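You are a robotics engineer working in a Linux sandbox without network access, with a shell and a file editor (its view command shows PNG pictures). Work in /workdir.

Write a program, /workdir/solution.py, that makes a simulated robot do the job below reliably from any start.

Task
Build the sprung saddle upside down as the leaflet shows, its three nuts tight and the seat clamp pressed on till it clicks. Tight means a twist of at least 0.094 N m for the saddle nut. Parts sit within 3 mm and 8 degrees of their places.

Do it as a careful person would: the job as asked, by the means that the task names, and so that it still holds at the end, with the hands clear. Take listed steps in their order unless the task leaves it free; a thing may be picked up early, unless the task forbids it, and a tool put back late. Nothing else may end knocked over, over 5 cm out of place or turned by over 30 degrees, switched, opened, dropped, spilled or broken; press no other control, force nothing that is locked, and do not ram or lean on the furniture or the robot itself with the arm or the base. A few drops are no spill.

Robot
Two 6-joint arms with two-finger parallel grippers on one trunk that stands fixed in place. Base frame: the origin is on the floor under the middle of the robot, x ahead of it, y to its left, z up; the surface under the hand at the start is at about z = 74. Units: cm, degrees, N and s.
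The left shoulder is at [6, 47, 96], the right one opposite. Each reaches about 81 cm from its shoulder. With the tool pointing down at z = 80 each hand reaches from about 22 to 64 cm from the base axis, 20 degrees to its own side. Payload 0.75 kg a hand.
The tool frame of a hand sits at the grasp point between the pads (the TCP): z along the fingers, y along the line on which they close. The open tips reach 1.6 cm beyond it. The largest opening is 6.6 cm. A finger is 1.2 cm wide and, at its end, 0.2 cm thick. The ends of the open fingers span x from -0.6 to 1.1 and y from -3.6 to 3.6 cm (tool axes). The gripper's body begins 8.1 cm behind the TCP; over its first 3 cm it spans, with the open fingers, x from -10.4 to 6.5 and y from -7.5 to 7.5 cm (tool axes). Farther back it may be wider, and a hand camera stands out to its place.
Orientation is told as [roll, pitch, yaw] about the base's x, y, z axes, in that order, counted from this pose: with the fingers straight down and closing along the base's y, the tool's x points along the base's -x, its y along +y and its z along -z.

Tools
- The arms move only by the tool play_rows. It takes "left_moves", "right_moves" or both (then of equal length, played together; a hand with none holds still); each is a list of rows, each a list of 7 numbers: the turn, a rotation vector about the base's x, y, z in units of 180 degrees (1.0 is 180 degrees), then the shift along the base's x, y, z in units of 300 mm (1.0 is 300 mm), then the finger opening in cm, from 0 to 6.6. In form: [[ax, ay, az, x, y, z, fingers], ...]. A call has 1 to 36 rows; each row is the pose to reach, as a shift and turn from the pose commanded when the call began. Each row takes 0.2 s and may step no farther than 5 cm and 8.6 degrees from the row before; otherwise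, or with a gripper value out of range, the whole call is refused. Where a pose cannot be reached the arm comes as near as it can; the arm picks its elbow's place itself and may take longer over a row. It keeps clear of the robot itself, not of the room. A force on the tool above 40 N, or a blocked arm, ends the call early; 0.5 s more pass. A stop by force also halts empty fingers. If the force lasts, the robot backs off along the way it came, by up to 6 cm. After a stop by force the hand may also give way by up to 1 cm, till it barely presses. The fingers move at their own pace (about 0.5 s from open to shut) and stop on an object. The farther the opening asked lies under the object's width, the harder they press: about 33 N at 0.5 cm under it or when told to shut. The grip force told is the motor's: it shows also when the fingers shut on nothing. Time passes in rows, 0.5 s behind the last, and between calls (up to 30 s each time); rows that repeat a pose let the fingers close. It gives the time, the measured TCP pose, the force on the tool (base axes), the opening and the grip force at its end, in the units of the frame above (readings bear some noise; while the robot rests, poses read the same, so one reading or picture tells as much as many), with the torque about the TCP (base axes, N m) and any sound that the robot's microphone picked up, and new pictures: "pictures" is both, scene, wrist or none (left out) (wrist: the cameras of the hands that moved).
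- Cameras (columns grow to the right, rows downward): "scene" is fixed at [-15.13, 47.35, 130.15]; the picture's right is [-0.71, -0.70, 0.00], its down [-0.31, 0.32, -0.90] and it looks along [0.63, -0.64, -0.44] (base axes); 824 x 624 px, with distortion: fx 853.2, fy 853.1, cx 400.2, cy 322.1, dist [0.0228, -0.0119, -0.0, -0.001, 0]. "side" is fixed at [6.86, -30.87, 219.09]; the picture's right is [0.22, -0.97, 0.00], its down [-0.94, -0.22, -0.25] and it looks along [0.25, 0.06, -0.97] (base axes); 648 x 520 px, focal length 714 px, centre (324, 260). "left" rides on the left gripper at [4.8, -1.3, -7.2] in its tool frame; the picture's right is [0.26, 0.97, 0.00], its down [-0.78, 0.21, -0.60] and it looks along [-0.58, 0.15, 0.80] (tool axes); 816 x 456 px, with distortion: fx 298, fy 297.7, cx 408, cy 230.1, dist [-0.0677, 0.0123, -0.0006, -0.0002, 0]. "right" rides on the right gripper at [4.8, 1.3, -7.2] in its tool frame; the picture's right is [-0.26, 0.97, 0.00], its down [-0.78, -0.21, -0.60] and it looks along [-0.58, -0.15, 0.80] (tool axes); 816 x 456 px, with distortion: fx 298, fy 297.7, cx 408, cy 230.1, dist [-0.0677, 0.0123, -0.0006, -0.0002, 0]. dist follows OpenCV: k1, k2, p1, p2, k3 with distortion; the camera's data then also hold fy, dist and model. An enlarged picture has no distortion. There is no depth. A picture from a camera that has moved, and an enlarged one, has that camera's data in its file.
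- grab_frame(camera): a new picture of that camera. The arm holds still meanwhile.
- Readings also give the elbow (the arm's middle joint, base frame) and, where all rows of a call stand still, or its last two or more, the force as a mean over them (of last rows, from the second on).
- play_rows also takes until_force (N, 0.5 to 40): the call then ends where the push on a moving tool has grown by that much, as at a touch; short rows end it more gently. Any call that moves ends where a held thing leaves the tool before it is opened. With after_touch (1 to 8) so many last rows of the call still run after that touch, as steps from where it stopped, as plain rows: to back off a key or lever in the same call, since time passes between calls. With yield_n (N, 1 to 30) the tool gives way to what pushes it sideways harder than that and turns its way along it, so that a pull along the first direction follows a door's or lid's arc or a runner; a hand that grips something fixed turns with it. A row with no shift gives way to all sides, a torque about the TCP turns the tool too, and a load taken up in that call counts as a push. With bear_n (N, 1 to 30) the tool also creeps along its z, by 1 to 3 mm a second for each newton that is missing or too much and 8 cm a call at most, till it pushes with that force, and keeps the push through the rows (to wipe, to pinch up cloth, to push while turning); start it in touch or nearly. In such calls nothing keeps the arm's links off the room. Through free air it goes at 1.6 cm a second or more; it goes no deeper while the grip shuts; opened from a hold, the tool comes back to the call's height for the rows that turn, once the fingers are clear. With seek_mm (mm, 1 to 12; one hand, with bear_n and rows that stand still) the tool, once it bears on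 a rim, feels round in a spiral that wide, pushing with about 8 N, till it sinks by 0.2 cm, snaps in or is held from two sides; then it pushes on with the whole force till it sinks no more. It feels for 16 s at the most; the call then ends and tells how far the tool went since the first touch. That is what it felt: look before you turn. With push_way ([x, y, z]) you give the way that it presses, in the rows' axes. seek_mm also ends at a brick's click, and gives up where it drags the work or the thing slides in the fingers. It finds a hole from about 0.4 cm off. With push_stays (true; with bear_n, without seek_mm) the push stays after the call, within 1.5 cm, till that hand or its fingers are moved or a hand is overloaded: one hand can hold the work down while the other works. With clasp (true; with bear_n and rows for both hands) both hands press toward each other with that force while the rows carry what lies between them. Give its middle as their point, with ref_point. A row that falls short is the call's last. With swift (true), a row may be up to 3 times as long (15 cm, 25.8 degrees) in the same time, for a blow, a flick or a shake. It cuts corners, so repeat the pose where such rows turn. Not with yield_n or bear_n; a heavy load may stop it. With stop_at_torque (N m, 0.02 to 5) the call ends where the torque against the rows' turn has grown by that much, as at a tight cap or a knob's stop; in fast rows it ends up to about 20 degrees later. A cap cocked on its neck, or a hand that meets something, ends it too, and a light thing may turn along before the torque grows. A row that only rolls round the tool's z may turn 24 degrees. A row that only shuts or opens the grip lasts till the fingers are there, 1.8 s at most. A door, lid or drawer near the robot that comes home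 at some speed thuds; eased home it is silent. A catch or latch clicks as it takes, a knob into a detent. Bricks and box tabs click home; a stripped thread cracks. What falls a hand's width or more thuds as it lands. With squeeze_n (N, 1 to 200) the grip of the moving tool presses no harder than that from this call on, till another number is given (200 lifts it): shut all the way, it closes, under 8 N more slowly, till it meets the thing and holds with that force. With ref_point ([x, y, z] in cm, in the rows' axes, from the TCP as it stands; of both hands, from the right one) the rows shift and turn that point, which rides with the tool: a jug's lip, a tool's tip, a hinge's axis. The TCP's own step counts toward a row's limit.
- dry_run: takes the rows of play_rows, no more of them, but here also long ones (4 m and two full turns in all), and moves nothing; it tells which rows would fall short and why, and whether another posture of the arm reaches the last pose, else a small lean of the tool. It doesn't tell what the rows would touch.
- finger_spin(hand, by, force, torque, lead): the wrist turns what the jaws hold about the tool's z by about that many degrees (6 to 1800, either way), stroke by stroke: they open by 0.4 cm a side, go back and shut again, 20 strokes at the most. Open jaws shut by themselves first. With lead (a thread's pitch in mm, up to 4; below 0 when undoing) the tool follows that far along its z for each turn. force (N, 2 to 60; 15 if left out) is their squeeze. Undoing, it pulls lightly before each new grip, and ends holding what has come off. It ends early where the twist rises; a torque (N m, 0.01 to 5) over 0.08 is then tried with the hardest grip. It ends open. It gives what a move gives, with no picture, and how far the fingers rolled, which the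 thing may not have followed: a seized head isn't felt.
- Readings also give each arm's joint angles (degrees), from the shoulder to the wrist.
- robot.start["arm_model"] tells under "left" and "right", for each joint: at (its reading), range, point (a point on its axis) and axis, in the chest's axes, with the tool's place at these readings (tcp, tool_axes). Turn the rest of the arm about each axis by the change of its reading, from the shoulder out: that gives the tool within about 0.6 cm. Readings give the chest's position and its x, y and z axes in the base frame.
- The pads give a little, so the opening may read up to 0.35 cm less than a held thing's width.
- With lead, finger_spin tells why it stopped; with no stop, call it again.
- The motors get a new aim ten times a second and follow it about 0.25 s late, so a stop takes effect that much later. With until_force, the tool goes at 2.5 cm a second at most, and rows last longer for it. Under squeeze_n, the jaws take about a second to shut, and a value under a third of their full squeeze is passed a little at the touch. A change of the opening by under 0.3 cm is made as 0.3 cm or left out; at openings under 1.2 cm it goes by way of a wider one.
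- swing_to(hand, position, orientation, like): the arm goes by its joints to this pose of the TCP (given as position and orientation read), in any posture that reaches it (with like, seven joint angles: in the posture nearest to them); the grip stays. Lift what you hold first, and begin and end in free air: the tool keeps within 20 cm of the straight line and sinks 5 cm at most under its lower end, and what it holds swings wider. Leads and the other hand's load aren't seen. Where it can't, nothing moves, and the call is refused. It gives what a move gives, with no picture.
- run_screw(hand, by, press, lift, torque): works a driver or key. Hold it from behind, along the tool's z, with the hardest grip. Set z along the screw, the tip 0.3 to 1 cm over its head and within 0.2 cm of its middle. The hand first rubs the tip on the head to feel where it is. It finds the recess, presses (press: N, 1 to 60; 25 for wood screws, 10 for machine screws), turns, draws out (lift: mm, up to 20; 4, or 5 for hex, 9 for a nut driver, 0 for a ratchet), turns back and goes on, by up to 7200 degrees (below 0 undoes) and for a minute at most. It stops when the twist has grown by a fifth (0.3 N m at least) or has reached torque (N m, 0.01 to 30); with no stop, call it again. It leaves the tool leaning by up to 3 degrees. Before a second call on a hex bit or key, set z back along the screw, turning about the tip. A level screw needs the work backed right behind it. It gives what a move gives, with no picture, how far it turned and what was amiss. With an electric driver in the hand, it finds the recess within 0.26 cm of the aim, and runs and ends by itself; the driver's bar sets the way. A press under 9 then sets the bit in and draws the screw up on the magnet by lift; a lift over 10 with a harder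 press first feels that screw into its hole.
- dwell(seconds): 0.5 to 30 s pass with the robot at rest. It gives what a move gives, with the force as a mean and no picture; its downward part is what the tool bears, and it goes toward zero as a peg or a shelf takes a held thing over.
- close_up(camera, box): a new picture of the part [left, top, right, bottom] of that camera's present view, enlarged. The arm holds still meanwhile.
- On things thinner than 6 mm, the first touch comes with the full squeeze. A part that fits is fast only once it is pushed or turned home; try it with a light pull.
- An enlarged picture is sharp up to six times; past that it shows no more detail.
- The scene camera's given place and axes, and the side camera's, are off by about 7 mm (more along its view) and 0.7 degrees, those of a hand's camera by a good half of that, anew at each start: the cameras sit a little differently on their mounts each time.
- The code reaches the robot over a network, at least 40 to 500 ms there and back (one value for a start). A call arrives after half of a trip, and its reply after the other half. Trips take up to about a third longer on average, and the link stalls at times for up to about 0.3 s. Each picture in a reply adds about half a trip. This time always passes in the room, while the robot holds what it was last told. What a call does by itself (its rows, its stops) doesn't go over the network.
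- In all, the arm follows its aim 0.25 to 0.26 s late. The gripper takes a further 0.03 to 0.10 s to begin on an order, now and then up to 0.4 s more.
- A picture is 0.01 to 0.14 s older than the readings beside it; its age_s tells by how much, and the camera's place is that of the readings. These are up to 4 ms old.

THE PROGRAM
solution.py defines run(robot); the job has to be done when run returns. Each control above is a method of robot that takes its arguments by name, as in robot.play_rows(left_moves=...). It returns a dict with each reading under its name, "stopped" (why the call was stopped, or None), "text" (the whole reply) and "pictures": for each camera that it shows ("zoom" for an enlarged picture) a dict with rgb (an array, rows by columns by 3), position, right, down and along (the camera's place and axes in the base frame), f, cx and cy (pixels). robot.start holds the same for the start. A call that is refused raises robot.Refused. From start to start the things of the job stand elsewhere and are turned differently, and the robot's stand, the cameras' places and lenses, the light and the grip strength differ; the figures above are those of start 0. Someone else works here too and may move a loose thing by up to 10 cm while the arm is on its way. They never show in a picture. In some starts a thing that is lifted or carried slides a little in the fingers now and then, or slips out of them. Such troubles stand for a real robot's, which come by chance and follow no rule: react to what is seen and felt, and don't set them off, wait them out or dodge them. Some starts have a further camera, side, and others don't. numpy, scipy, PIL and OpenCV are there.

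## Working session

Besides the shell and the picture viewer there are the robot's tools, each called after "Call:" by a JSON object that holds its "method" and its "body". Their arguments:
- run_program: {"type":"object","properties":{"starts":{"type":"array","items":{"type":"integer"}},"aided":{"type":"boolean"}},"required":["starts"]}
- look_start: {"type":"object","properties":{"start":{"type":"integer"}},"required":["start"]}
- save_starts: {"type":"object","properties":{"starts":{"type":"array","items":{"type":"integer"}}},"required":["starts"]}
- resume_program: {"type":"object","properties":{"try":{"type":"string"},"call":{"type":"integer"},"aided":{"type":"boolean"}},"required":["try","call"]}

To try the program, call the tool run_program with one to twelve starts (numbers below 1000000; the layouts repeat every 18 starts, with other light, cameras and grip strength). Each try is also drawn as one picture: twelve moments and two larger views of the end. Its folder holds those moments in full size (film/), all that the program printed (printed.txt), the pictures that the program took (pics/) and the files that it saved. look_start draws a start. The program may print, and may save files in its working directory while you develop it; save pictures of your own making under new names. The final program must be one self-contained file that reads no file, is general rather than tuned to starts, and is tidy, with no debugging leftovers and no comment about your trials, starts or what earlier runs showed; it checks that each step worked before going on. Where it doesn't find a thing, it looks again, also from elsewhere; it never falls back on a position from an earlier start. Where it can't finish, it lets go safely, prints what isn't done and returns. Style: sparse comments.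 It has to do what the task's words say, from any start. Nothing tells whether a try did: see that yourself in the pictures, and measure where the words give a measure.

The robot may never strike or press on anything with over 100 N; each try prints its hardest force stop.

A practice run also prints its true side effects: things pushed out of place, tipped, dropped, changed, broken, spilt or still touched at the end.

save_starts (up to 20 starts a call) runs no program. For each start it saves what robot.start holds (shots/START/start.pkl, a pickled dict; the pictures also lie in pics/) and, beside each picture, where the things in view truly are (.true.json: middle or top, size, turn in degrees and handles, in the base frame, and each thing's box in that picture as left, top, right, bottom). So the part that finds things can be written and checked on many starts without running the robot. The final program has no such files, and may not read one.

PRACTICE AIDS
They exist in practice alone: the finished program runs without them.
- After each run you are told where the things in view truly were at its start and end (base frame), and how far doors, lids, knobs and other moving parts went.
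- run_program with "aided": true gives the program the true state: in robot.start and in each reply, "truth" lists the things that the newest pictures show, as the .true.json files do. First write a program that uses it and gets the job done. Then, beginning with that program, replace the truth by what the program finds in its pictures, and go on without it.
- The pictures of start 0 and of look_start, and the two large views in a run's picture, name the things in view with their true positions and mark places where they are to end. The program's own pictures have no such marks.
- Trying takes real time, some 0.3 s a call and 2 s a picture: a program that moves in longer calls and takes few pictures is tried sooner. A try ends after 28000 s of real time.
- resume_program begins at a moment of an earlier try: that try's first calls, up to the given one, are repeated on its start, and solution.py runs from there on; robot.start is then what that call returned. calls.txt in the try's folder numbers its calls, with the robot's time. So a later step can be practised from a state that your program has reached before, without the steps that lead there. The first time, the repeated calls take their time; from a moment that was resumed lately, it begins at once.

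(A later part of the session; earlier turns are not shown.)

Call:
{"method": "run_program", "body": {"starts": [0,1,3,4,7,8,11,12,14,15,16], "aided": true}}

```text
start 0: the program ran to its end; ended at 484 s after 272 calls; force stops 0; side effects: none; picture: runs/031_start0/film.png
truly, at the start (base frame, cm): spring cushion middle [56.8, 17.6, 74.4], turned 20.0 degrees; coil spring middle [37.9, 12.9, 76.5], turned 81.0 degrees; saddle washer middle [41.0, 7.0, 75.8], turned -90.0 degrees; spring cushion middle [46.1, -0.2, 75.3], turned 178.0 degrees; coil spring middle [53.6, -2.2, 77.4], turned -112.0 degrees; saddle washer middle [41.0, 1.5, 75.8], turned -90.0 degrees; nose spacer middle [29.6, 1.1, 76.4], turned 64.0 degrees; rail frame middle [43.1, -55.3, 75.2], turned -15.0 degrees; saddle nut middle [34.0, 7.0, 76.0], turned -90.0 degrees; saddle nut middle [34.0, 1.5, 76.0], turned -90.0 degrees; saddle nut middle [34.0, -4.0, 76.0], turned -90.0 degrees; seat clamp middle [38.4, -37.5, 76.3], turned 100.0 degrees; saddle top middle [44.1, -21.0, 80.5], turned -90.0 degrees; saddle board middle [44.5, -22.0, 76.4], turned -90.0 degrees
truly, at the end (base frame, cm): spring cushion middle [56.8, 17.6, 74.4], turned 20.0 degrees; coil spring middle [37.9, 12.9, 76.5], turned 81.0 degrees; saddle washer middle [36.6, -28.0, 75.0], turned -5.0 degrees; spring cushion middle [32.6, -30.2, 75.3], turned -92.0 degrees; coil spring middle [53.6, -2.2, 77.4], turned -112.0 degrees; saddle washer middle [45.6, -3.1, 75.0], turned -94.0 degrees; nose spacer middle [29.6, 1.1, 76.4], turned 64.0 degrees; rail frame middle [43.1, -55.3, 75.2], turned -15.0 degrees; saddle nut middle [32.4, -8.0, 75.2], turned -120.0 degrees; saddle nut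 middle [35.0, 3.4, 75.2], turned 35.0 degrees; saddle nut middle [36.5, -12.1, 75.2], turned 60.0 degrees; seat clamp middle [38.5, -37.7, 76.4], turned 100.0 degrees; saddle board middle [44.5, -22.0, 76.4], turned -90.0 degrees; saddle top middle [44.1, -21.0, 80.5], turned -90.0 degrees; saddle leaflet middle [75.2, -13.7, 87.3], turned -82.0 degrees
[60 134s] >> the held thing left the tool
[89 180s] >> OUTCOME nut brought; missing [] dropped
[114 214s] >> the held thing left the tool
[146 273s] >> OUTCOME washer brought; missing [] dropped
[172 315s] >> the held thing left the tool
[197 361s] >> OUTCOME cushion brought; missing [] dropped
[229 409s] >> the held thing left the tool
[262 470s] >> OUTCOME nut brought; missing [] dropped

start 1: the program ran to its end; ended at 433 s after 260 calls; force stops 0; side effects: none; picture: runs/031_start1/film.png
truly, at the start (base frame, cm): spring cushion middle [27.0, 22.2, 74.4], turned -61.0 degrees; coil spring middle [60.2, 12.3, 75.7], turned 89.0 degrees; saddle washer middle [36.0, 12.0, 75.8], turned -90.0 degrees; spring cushion middle [36.6, -0.3, 75.3], turned -68.0 degrees; coil spring middle [46.6, 0.6, 77.4], turned 21.0 degrees; saddle washer middle [36.0, 6.5, 75.8], turned -90.0 degrees; nose spacer middle [37.5, -28.9, 76.4], turned 139.0 degrees; rail frame middle [39.5, -46.4, 75.3], turned 128.0 degrees; saddle nut middle [29.0, 12.0, 76.0], turned -90.0 degrees; saddle nut middle [29.0, 6.5, 76.0], turned -90.0 degrees; saddle nut middle [29.0, 1.0, 76.0], turned -90.0 degrees; seat clamp middle [29.5, -29.5, 76.6], turned -90.0 degrees; saddle top middle [39.1, -16.0, 80.5], turned -90.0 degrees; saddle board middle [39.5, -17.0, 76.4], turned -90.0 degrees; saddle leaflet middle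 [68.8, -13.9, 87.3], turned -92.0 degrees
truly, at the end (base frame, cm): spring cushion middle [27.0, 22.2, 74.4], turned -61.0 degrees; coil spring middle [60.2, 12.3, 75.7], turned 89.0 degrees; saddle washer middle [36.0, 12.0, 75.8], turned -90.0 degrees; spring cushion middle [36.6, -0.3, 75.3], turned -68.0 degrees; coil spring middle [27.6, -36.8, 77.4], turned -129.0 degrees; saddle washer middle [31.7, -22.8, 75.0], turned -17.0 degrees; nose spacer middle [37.5, -28.9, 76.4], turned 139.0 degrees; rail frame middle [39.5, -46.4, 75.3], turned 128.0 degrees; saddle nut middle [29.0, 12.0, 76.0], turned -90.0 degrees; saddle nut middle [29.1, 6.5, 76.0], turned -89.0 degrees; saddle nut middle [27.6, 9.1, 75.2], turned -90.0 degrees; seat clamp middle [29.5, -29.5, 76.6], turned -90.0 degrees; saddle board middle [39.5, -17.0, 76.4], turned -90.0 degrees; saddle top middle [39.1, -16.0, 80.5], turned -90.0 degrees
[60 129s] >> the held thing left the tool
[88 168s] >> OUTCOME nut brought; missing [] dropped
[111 196s] >> the held thing left the tool
[139 253s] >> OUTCOME washer brought; missing [] dropped
[165 288s] >> the held thing left the tool
[193 331s] >> OUTCOME spring brought; missing [] dropped
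[216 363s] >> the held thing left the tool
[249 419s] >> OUTCOME nut brought; missing [] dropped

start 3: the program ran to its end; ended at 493 s after 330 calls; force stops 0; side effects: none; picture: runs/031_start3/film.png
truly, at the start (base frame, cm): spring cushion middle [39.7, 32.3, 74.4], turned 131.0 degrees; coil spring middle [55.3, 33.3, 76.5], turned -68.0 degrees; saddle washer middle [41.0, 22.0, 75.8], turned -90.0 degrees; spring cushion middle [50.4, 11.5, 75.3], turned 103.0 degrees; coil spring middle [56.1, 8.9, 77.4], turned 86.0 degrees; saddle washer middle [41.0, 16.5, 75.8], turned -90.0 degrees; nose spacer middle [27.5, 19.1, 75.0], turned -90.0 degrees; rail frame middle [41.2, -35.9, 75.4], turned -118.0 degrees; saddle nut middle [34.0, 22.0, 76.0], turned -90.0 degrees; saddle nut middle [34.0, 16.5, 76.0], turned -90.0 degrees; saddle nut middle [34.0, 11.0, 76.0], turned -90.0 degrees; seat clamp middle [32.1, -20.6, 76.3], turned 29.0 degrees; saddle top middle [44.1, -6.0, 80.5], turned -90.0 degrees; saddle board middle [44.5, -7.0, 76.4], turned -90.0 degrees; saddle leaflet middle [74.3, 0.4, 87.3], turned -98.0 degrees
truly, at the end (base frame, cm): spring cushion middle [39.7, 32.3, 74.4], turned 131.0 degrees; coil spring middle [55.3, 33.3, 76.5], turned -68.0 degrees; saddle washer middle [40.5, -16.8, 75.0], turned -103.0 degrees; spring cushion middle [50.4, 11.5, 75.3], turned 103.0 degrees; coil spring middle [56.1, 8.9, 77.4], turned 86.0 degrees; saddle washer middle [32.6, 7.0, 75.0], turned -120.0 degrees; nose spacer middle [27.5, 19.1, 75.0], turned -90.0 degrees; rail frame middle [46.4, -29.0, 75.4], turned 150.0 degrees; saddle nut middle [38.5, -21.0, 75.2], turned -60.0 degrees; saddle nut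 middle [36.6, 13.2, 75.2], turned -90.0 degrees; saddle nut middle [39.0, 7.6, 75.2], turned -92.0 degrees; seat clamp middle [32.3, -20.5, 76.4], turned 29.0 degrees; saddle board middle [44.5, -7.0, 76.4], turned -90.0 degrees; saddle top middle [44.2, -6.0, 80.5], turned -90.0 degrees; saddle leaflet middle [74.3, 0.4, 87.3], turned -98.0 degrees
[56 113s] >> the held thing left the tool
[84 154s] >> OUTCOME nut brought; missing [] dropped
[105 180s] >> the held thing left the tool
[180 283s] >> OUTCOME washer brought; missing [] dropped
[207 316s] >> the held thing left the tool
[232 352s] >> OUTCOME rail frame brought; missing [] dropped
[258 388s] >> the held thing left the tool
[320 480s] >> OUTCOME nut brought; missing [] dropped

start 4: the program ran to its end; ended at 455 s after 285 calls; force stops 0; side effects: none; picture: runs/031_start4/film.png
truly, at the start (base frame, cm): spring cushion middle [52.5, 14.2, 75.3], turned 118.0 degrees; coil spring middle [32.0, 23.9, 76.5], turned -108.0 degrees; saddle washer middle [36.0, 12.0, 75.8], turned -90.0 degrees; spring cushion middle [40.4, -1.8, 75.3], turned -21.0 degrees; coil spring middle [50.7, 5.2, 77.4], turned 113.0 degrees; saddle washer middle [36.0, 6.5, 75.8], turned -90.0 degrees; nose spacer middle [22.6, 6.4, 75.0], turned 93.0 degrees; rail frame middle [39.4, -49.5, 75.3], turned -93.0 degrees; saddle nut middle [29.0, 12.0, 76.0], turned -90.0 degrees; saddle nut middle [29.0, 6.5, 76.0], turned -90.0 degrees; saddle nut middle [29.0, 1.0, 76.0], turned -90.0 degrees; seat clamp middle [29.8, -34.9, 76.3], turned -144.0 degrees; saddle top middle [39.1, -16.0, 80.5], turned -90.0 degrees; saddle board middle [39.5, -17.0, 76.4], turned -90.0 degrees; saddle leaflet middle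 [69.2, -11.3, 87.3], turned -95.0 degrees
truly, at the end (base frame, cm): spring cushion middle [52.5, 14.2, 75.3], turned 118.0 degrees; coil spring middle [32.0, 23.9, 76.5], turned -108.0 degrees; saddle washer middle [36.0, 12.0, 75.8], turned -90.0 degrees; spring cushion middle [40.4, -1.8, 75.3], turned -21.0 degrees; coil spring middle [50.7, 5.2, 77.4], turned 113.0 degrees; saddle washer middle [31.6, 8.9, 75.0], turned -77.0 degrees; nose spacer middle [22.6, 6.4, 75.0], turned 93.0 degrees; rail frame middle [39.4, -49.6, 75.3], turned -93.0 degrees; saddle nut middle [27.6, 9.0, 75.2], turned -60.0 degrees; saddle nut middle [36.0, -1.0, 75.2], turned -76.0 degrees; saddle nut middle [29.6, -9.0, 75.2], turned 0.0 degrees; seat clamp middle [37.5, -31.2, 76.6], turned -60.0 degrees; saddle board middle [39.5, -17.0, 76.4], turned -90.0 degrees; saddle top middle [39.2, -16.0, 80.5], turned -90.0 degrees
[59 121s] >> the held thing left the tool
[86 160s] >> OUTCOME nut brought; missing [] dropped
[111 193s] >> the held thing left the tool
[138 241s] >> OUTCOME washer brought; missing [] dropped
[166 283s] >> the held thing left the tool
[219 359s] >> OUTCOME seat clamp brought; missing [] dropped
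[244 393s] >> the held thing left the tool
[275 441s] >> OUTCOME nut brought; missing [] dropped

start 7: the program ran to its end; ended at 458 s after 293 calls; force stops 0; side effects: none; picture: runs/031_start7/film.png
truly, at the start (base frame, cm): spring cushion middle [58.4, 25.2, 74.4], turned -173.0 degrees; coil spring middle [42.2, 22.9, 76.5], turned 77.0 degrees; saddle washer middle [41.0, 17.0, 75.8], turned -90.0 degrees; spring cushion middle [44.7, 6.3, 75.3], turned 95.0 degrees; coil spring middle [54.4, 9.9, 77.4], turned 61.0 degrees; saddle washer middle [41.0, 11.5, 75.8], turned -90.0 degrees; nose spacer middle [41.9, -23.7, 76.4], turned -104.0 degrees; rail frame middle [46.7, -44.0, 74.9], turned -8.0 degrees; saddle nut middle [34.0, 17.0, 76.0], turned -90.0 degrees; saddle nut middle [34.0, 11.5, 76.0], turned -90.0 degrees; saddle nut middle [34.0, 6.0, 76.0], turned -90.0 degrees; seat clamp middle [32.6, -30.8, 76.3], turned -69.0 degrees; saddle top middle [44.1, -11.0, 80.5], turned -90.0 degrees; saddle board middle [44.5, -12.0, 76.4], turned -90.0 degrees
truly, at the end (base frame, cm): spring cushion middle [58.4, 25.2, 74.4], turned -173.0 degrees; coil spring middle [42.2, 22.9, 76.5], turned 77.0 degrees; saddle washer middle [41.0, 17.0, 75.8], turned -90.0 degrees; spring cushion middle [44.7, 6.3, 75.3], turned 95.0 degrees; coil spring middle [54.4, 9.9, 77.4], turned 61.0 degrees; saddle washer middle [38.6, -18.1, 75.0], turned -12.0 degrees; nose spacer middle [32.4, -22.2, 76.4], turned -90.0 degrees; rail frame middle [46.7, -44.1, 74.9], turned -8.0 degrees; saddle nut middle [34.0, 17.0, 76.0], turned -90.0 degrees; saddle nut middle [38.4, -22.0, 75.2], turned 0.0 degrees; saddle nut middle [34.5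, -18.1, 75.2], turned -29.0 degrees; seat clamp middle [32.7, -31.0, 76.4], turned -69.0 degrees; saddle board middle [44.5, -12.0, 76.4], turned -90.0 degrees; saddle top middle [44.1, -11.0, 80.5], turned -90.0 degrees; saddle leaflet middle [74.5, -5.4, 87.3], turned -85.0 degrees
[73 134s] >> the held thing left the tool
[100 177s] >> OUTCOME nut brought; missing [] dropped
[128 213s] >> the held thing left the tool
[156 269s] >> OUTCOME washer brought; missing [] dropped
[174 292s] >> the spacer is not where it was
[201 325s] >> the held thing left the tool
[230 367s] >> OUTCOME spacer brought; missing [] dropped
[252 394s] >> the held thing left the tool
[283 446s] >> OUTCOME nut brought; missing [] dropped

start 8: the program ran to its end; ended at 693 s after 346 calls; force stops 0; side effects: none; picture: runs/031_start8/film.png
truly, at the start (base frame, cm): spring cushion middle [52.6, 15.1, 75.3], turned 12.0 degrees; coil spring middle [39.6, 19.8, 76.5], turned 135.0 degrees; saddle washer middle [46.0, 12.0, 75.8], turned -90.0 degrees; spring cushion middle [54.2, 1.5, 75.3], turned 0.0 degrees; coil spring middle [59.9, -0.6, 77.4], turned 104.0 degrees; saddle washer middle [46.0, 6.5, 75.8], turned -90.0 degrees; nose spacer middle [31.7, -17.7, 75.0], turned -89.0 degrees; rail frame middle [43.8, -44.5, 75.4], turned -70.0 degrees; saddle nut middle [39.0, 12.0, 76.0], turned -90.0 degrees; saddle nut middle [39.0, 6.5, 76.0], turned -90.0 degrees; saddle nut middle [39.0, 1.0, 76.0], turned -90.0 degrees; seat clamp middle [39.5, -29.5, 76.6], turned -90.0 degrees; saddle top middle [49.1, -16.0, 80.5], turned -90.0 degrees; saddle board middle [49.5, -17.0, 76.4], turned -90.0 degrees
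truly, at the end (base frame, cm): spring cushion middle [52.6, 15.1, 75.3], turned 12.0 degrees; coil spring middle [39.6, 19.8, 76.5], turned 135.0 degrees; saddle washer middle [43.5, -23.1, 75.0], turned 6.0 degrees; spring cushion middle [54.2, 1.5, 75.3], turned 0.0 degrees; coil spring middle [59.9, -0.6, 77.4], turned 104.0 degrees; saddle washer middle [47.6, 8.2, 75.0], turned 2.0 degrees; nose spacer middle [31.7, -17.7, 75.0], turned -89.0 degrees; rail frame middle [43.8, -44.5, 75.4], turned -70.0 degrees; saddle nut middle [39.0, 12.0, 76.0], turned -90.0 degrees; saddle nut middle [39.6, -23.0, 75.2], turned -30.0 degrees; saddle nut middle [39.3, 1.1, 76.2], turned -89.0 degrees; seat clamp middle [39.5, -29.5, 76.6], turned -90.0 degrees; saddle board middle [49.5, -17.0, 76.4], turned -90.0 degrees; saddle top middle [49.1, -16.0, 80.5], turned -90.0 degrees; saddle leaflet middle [80.3, -8.5, 87.3], turned -83.0 degrees
[51 103s] >> the held thing left the tool
[143 288s] >> OUTCOME nut brought; missing ['nut'] dropped
[240 486s] >> the held thing left the tool
[336 683s] >> OUTCOME washer brought; missing ['nut'] dropped

start 11: the program ran to its end; ended at 445 s after 229 calls; force stops 0; side effects: none; picture: runs/031_start11/film.png
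truly, at the start (base frame, cm): spring cushion middle [53.0, 16.5, 75.3], turned -90.0 degrees; coil spring middle [58.2, 22.9, 76.5], turned 77.0 degrees; saddle washer middle [46.0, 17.0, 75.8], turned -90.0 degrees; spring cushion middle [52.2, 3.9, 75.3], turned 2.0 degrees; coil spring middle [59.7, 10.2, 77.4], turned 31.0 degrees; saddle washer middle [46.0, 11.5, 75.8], turned -90.0 degrees; nose spacer middle [32.4, -16.8, 75.0], turned 90.0 degrees; rail frame middle [47.6, -44.1, 75.2], turned -7.0 degrees; saddle nut middle [39.0, 17.0, 76.0], turned -90.0 degrees; saddle nut middle [39.0, 11.5, 76.0], turned -90.0 degrees; saddle nut middle [39.0, 6.0, 76.0], turned -90.0 degrees; seat clamp middle [39.5, -24.5, 76.6], turned -90.0 degrees; saddle top middle [49.1, -11.0, 80.5], turned -90.0 degrees; saddle board middle [49.5, -12.0, 76.4], turned -90.0 degrees
truly, at the end (base frame, cm): spring cushion middle [53.0, 16.5, 75.3], turned -90.0 degrees; coil spring middle [63.1, 25.0, 75.8], turned 153.0 degrees; saddle washer middle [46.0, 17.0, 75.8], turned -90.0 degrees; spring cushion middle [52.2, 3.9, 75.3], turned 2.0 degrees; coil spring middle [41.4, -4.0, 77.4], turned 17.0 degrees; saddle washer middle [43.7, -17.8, 75.0], turned -31.0 degrees; nose spacer middle [32.4, -16.8, 75.0], turned 90.0 degrees; rail frame middle [47.6, -44.1, 75.2], turned -7.0 degrees; saddle nut middle [39.0, 17.0, 76.0], turned -90.0 degrees; saddle nut middle [39.0, 11.5, 76.0], turned -90.0 degrees; saddle nut middle [39.6, -17.9, 75.2], turned -30.0 degrees; seat clamp middle [39.5, -24.5, 76.6], turned -90.0 degrees; saddle board middle [49.5, -12.0, 76.4], turned -90.0 degrees; saddle top middle [49.1, -11.0, 80.5], turned -90.0 degrees; saddle leaflet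 middle [79.6, -12.7, 87.3], turned -83.0 degrees
[71 157s] >> the held thing left the tool
[103 220s] >> OUTCOME nut brought; missing [] dropped
[133 267s] >> the held thing left the tool
[160 326s] >> OUTCOME washer brought; missing [] dropped
[187 374s] >> the held thing left the tool
[219 432s] >> OUTCOME spring brought; missing [] dropped

start 12: the program ran to its end; ended at 453 s after 264 calls; force stops 0; side effects: none; picture: runs/031_start12/film.png
truly, at the start (base frame, cm): spring cushion middle [47.9, 17.8, 74.4], turned 123.0 degrees; coil spring middle [38.2, 15.5, 76.5], turned -168.0 degrees; saddle washer middle [41.0, 7.0, 75.8], turned -90.0 degrees; spring cushion middle [42.6, -7.3, 75.3], turned -17.0 degrees; coil spring middle [55.1, 0.4, 77.4], turned 83.0 degrees; saddle washer middle [41.0, 1.5, 75.8], turned -90.0 degrees; nose spacer middle [31.8, -7.2, 76.4], turned 12.0 degrees; rail frame middle [49.1, -51.5, 75.4], turned -87.0 degrees; saddle nut middle [34.0, 7.0, 76.0], turned -90.0 degrees; saddle nut middle [34.0, 1.5, 76.0], turned -90.0 degrees; saddle nut middle [34.0, -4.0, 76.0], turned -90.0 degrees; seat clamp middle [31.3, -40.2, 76.3], turned 112.0 degrees; saddle top middle [44.1, -21.0, 80.5], turned -90.0 degrees; saddle board middle [44.5, -22.0, 76.4], turned -90.0 degrees
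truly, at the end (base frame, cm): spring cushion middle [47.9, 17.8, 74.4], turned 123.0 degrees; coil spring middle [38.2, 15.5, 76.5], turned -168.0 degrees; saddle washer middle [41.0, 7.0, 75.8], turned -90.0 degrees; spring cushion middle [42.6, -7.3, 75.3], turned -17.0 degrees; coil spring middle [55.1, 0.4, 77.4], turned 83.0 degrees; saddle washer middle [36.5, -28.1, 75.0], turned -15.0 degrees; nose spacer middle [32.5, -30.0, 76.4], turned 42.0 degrees; rail frame middle [49.1, -51.5, 75.4], turned -87.0 degrees; saddle nut middle [34.0, 7.0, 76.0], turned -90.0 degrees; saddle nut middle [32.5, -8.0, 75.2], turned -119.0 degrees; saddle nut middle [34.4, -12.1, 75.2], turned -90.0 degrees; seat clamp middle [31.3, -40.0, 76.4], turned 112.0 degrees; saddle board middle [44.5, -22.0, 76.4], turned -90.0 degrees; saddle top middle [44.1, -21.0, 80.5], turned -90.0 degrees; saddle leaflet middle [74.8, -13.6, 87.3], turned -80.0 degrees
[74 156s] >> the held thing left the tool
[103 210s] >> OUTCOME nut brought; missing [] dropped
[128 242s] >> the held thing left the tool
[153 288s] >> OUTCOME washer brought; missing [] dropped
[182 329s] >> the held thing left the tool
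[207 368s] >> OUTCOME spacer brought; missing [] dropped
[229 398s] >> the held thing left the tool
[254 439s] >> OUTCOME nut brought; missing [] dropped

start 14: the program ran to its end; ended at 503 s after 302 calls; force stops 0; side effects: none; picture: runs/031_start14/film.png
truly, at the start (base frame, cm): spring cushion middle [59.9, 19.2, 75.2], turned -94.0 degrees; coil spring middle [35.0, 27.7, 76.5], turned -85.0 degrees; saddle washer middle [41.0, 17.0, 75.8], turned -90.0 degrees; spring cushion middle [45.4, 10.8, 75.3], turned 2.0 degrees; coil spring middle [55.7, 8.7, 77.4], turned -90.0 degrees; saddle washer middle [41.0, 11.5, 75.8], turned -90.0 degrees; nose spacer middle [27.0, 1.7, 75.0], turned 89.0 degrees; rail frame middle [44.0, -42.6, 75.6], turned 74.0 degrees; saddle nut middle [34.0, 17.0, 76.0], turned -90.0 degrees; saddle nut middle [34.0, 11.5, 76.0], turned -90.0 degrees; saddle nut middle [34.0, 6.0, 76.0], turned -90.0 degrees; seat clamp middle [34.5, -24.5, 76.6], turned -90.0 degrees; saddle top middle [44.1, -11.0, 80.5], turned -90.0 degrees; saddle board middle [44.5, -12.0, 76.4], turned -90.0 degrees; saddle leaflet middle [71.5, -10.5, 87.3], turned -90.0 degrees
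truly, at the end (base frame, cm): spring cushion middle [60.1, 19.2, 75.2], turned -94.0 degrees; coil spring middle [35.0, 27.7, 76.5], turned -85.0 degrees; saddle washer middle [41.1, 17.0, 75.8], turned -90.0 degrees; spring cushion middle [45.5, 10.8, 75.3], turned 2.0 degrees; coil spring middle [55.8, 8.7, 77.4], turned -90.0 degrees; saddle washer middle [40.7, -24.1, 75.0], turned -35.0 degrees; nose spacer middle [27.0, 1.7, 75.0], turned 89.0 degrees; rail frame middle [44.0, -42.6, 75.6], turned 74.0 degrees; saddle nut middle [35.6, 13.9, 75.2], turned -97.0 degrees; saddle nut middle [34.7, -18.0, 75.2], turned -29.0 degrees; saddle nut middle [32.6, 13.9, 75.2], turned -90.0 degrees; seat clamp middle [32.6, -24.0, 76.6], turned 150.0 degrees; saddle board middle [44.6, -12.0, 76.4], turned -90.0 degrees; saddle top middle [44.2, -11.0, 80.5], turned -90.0 degrees
[64 138s] >> the held thing left the tool
[94 189s] >> OUTCOME nut brought; missing [] dropped
[124 228s] >> the held thing left the tool
[152 282s] >> OUTCOME washer brought; missing [] dropped
[180 320s] >> the held thing left the tool
[231 398s] >> OUTCOME seat clamp brought; missing [] dropped
[259 436s] >> the held thing left the tool
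[291 489s] >> OUTCOME nut brought; missing [] dropped

start 15: the program ran to its end; ended at 462 s after 272 calls; force stops 0; side effects: none; picture: runs/031_start15/film.png
truly, at the start (base frame, cm): spring cushion middle [51.2, 13.4, 75.3], turned 70.0 degrees; coil spring middle [47.5, 24.8, 76.5], turned -156.0 degrees; saddle washer middle [36.0, 12.0, 75.8], turned -90.0 degrees; spring cushion middle [41.7, 3.7, 75.3], turned 1.0 degrees; coil spring middle [50.2, -0.1, 77.4], turned -166.0 degrees; saddle washer middle [36.0, 6.5, 75.8], turned -90.0 degrees; nose spacer middle [32.3, 1.0, 76.4], turned -113.0 degrees; rail frame middle [43.4, -50.8, 74.9], turned -12.0 degrees; saddle nut middle [29.0, 12.0, 76.0], turned -90.0 degrees; saddle nut middle [29.0, 6.5, 76.0], turned -90.0 degrees; saddle nut middle [29.0, 1.0, 76.0], turned -90.0 degrees; seat clamp middle [29.5, -29.5, 76.6], turned -90.0 degrees; saddle top middle [39.1, -16.0, 80.5], turned -90.0 degrees; saddle board middle [39.5, -17.0, 76.4], turned -90.0 degrees
truly, at the end (base frame, cm): spring cushion middle [51.2, 13.4, 75.3], turned 70.0 degrees; coil spring middle [47.5, 24.8, 76.5], turned -156.0 degrees; saddle washer middle [36.0, 12.0, 75.8], turned -90.0 degrees; spring cushion middle [37.5, -29.1, 75.3], turned 65.0 degrees; coil spring middle [50.2, -0.1, 77.4], turned -166.0 degrees; saddle washer middle [33.6, -23.0, 75.0], turned -25.0 degrees; nose spacer middle [32.3, 1.0, 76.4], turned -113.0 degrees; rail frame middle [43.4, -50.8, 74.9], turned -12.0 degrees; saddle nut middle [29.0, 12.0, 76.0], turned -90.0 degrees; saddle nut middle [27.5, 8.8, 75.2], turned -60.0 degrees; saddle nut middle [29.4, -23.1, 75.2], turned -29.0 degrees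; seat clamp middle [29.5, -29.5, 76.6], turned -90.0 degrees; saddle board middle [39.5, -17.0, 76.4], turned -90.0 degrees; saddle top middle [39.1, -16.0, 80.5], turned -90.0 degrees
[66 140s] >> the held thing left the tool
[98 189s] >> OUTCOME nut brought; missing [] dropped
[125 225s] >> the held thing left the tool
[152 273s] >> OUTCOME washer brought; missing [] dropped
[177 309s] >> the held thing left the tool
[209 360s] >> OUTCOME cushion brought; missing [] dropped
[230 389s] >> the held thing left the tool
[262 448s] >> OUTCOME nut brought; missing [] dropped

start 16: the program ran to its end; ended at 445 s after 255 calls; force stops 0; side effects: none; picture: runs/031_start16/film.png
truly, at the start (base frame, cm): spring cushion middle [50.0, 6.8, 75.3], turned 156.0 degrees; coil spring middle [54.3, 14.9, 76.5], turned -76.0 degrees; saddle washer middle [36.0, 7.0, 75.8], turned -90.0 degrees; spring cushion middle [42.8, 4.3, 75.3], turned -21.0 degrees; coil spring middle [47.7, -6.5, 77.4], turned -177.0 degrees; saddle washer middle [36.0, 1.5, 75.8], turned -90.0 degrees; nose spacer middle [43.4, -7.6, 76.4], turned 84.0 degrees; rail frame middle [44.8, -55.3, 74.9], turned -12.0 degrees; saddle nut middle [29.0, 7.0, 76.0], turned -90.0 degrees; saddle nut middle [29.0, 1.5, 76.0], turned -90.0 degrees; saddle nut middle [29.0, -4.0, 76.0], turned -90.0 degrees; seat clamp middle [44.2, -37.7, 76.3], turned -91.0 degrees; saddle top middle [39.1, -21.0, 80.5], turned -90.0 degrees; saddle board middle [39.5, -22.0, 76.4], turned -90.0 degrees; saddle leaflet middle [66.5, -15.8, 87.3], turned -90.0 degrees
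truly, at the end (base frame, cm): spring cushion middle [50.0, 6.8, 75.3], turned 156.0 degrees; coil spring middle [54.3, 14.9, 76.5], turned -76.0 degrees; saddle washer middle [36.0, 7.0, 75.8], turned -90.0 degrees; spring cushion middle [42.8, 4.3, 75.3], turned -21.0 degrees; coil spring middle [31.5, -30.3, 77.4], turned -86.0 degrees; saddle washer middle [27.6, -8.0, 75.0], turned -64.0 degrees; nose spacer middle [43.4, -7.6, 76.4], turned 84.0 degrees; rail frame middle [44.8, -55.3, 74.9], turned -12.0 degrees; saddle nut middle [29.0, 7.0, 76.0], turned -90.0 degrees; saddle nut middle [29.0, 1.5, 76.0], turned -90.0 degrees; saddle nut middle [31.6, -12.1, 75.2], turned -120.0 degrees; seat clamp middle [44.2, -37.7, 76.4], turned -91.0 degrees; saddle board middle [39.5, -22.0, 76.4], turned -90.0 degrees; saddle top middle [39.2, -21.0, 80.5], turned -90.0 degrees; saddle leaflet middle [66.5, -15.8, 87.3], turned -90.0 degrees
[57 119s] >> the held thing left the tool
[87 163s] >> OUTCOME nut brought; missing [] dropped
[115 197s] >> the held thing left the tool
[144 243s] >> OUTCOME washer brought; missing [] dropped
[170 278s] >> the held thing left the tool
[214 374s] >> the spring is not where it was
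[245 432s] >> OUTCOME spring brought; missing [] dropped
```

```bash
sort -k2 -n /tmp/mem.log | head -3; pkill -f mem.sh
```

```text
20:39:08 1285 3.94
20:39:58 1334 5.55
20:39:48 1366 5.11
```

```bash
cd /workdir; wc -l src/*.py; ls runs | tail -30; cat dev/build.sh dev/devload.sh; free -m
```

```text
   99 src/a_base.py
  123 src/b_shape.py
  225 src/c_models.py
  215 src/d_view.py
  280 src/e_arm.py
  314 src/f_site.py
  120 src/g_plan.py
  339 src/h_job.py
  272 src/i_steps.py
 1987 total
022_start4
022_start7
023_start0
024_start0
025_start0
026_start0
027_start0
028_start182
028_start186
029_start368
029_start369
029_start370
029_start372
029_start373
029_start374
029_start375
029_start376
029_start377
030_start368
031_start0
031_start1
031_start11
031_start12
031_start14
031_start15
031_start16
031_start3
031_start4
031_start7
031_start8
#!/bin/bash
cat /workdir/src/*.py > /workdir/solution.py; python -m py_compile /workdir/solution.py && wc -l /workdir/solution.py
#!/bin/bash
printf "import sys; sys.path.insert(0,'/workdir/dev'); from dbg import *\ndef run(robot): whole(robot)\n" > /workdir/solution.py
               total        used        free      shared  buff/cache   available
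Mem:            3984         392        3445          13         410        3592
Swap:              0           0           0
```

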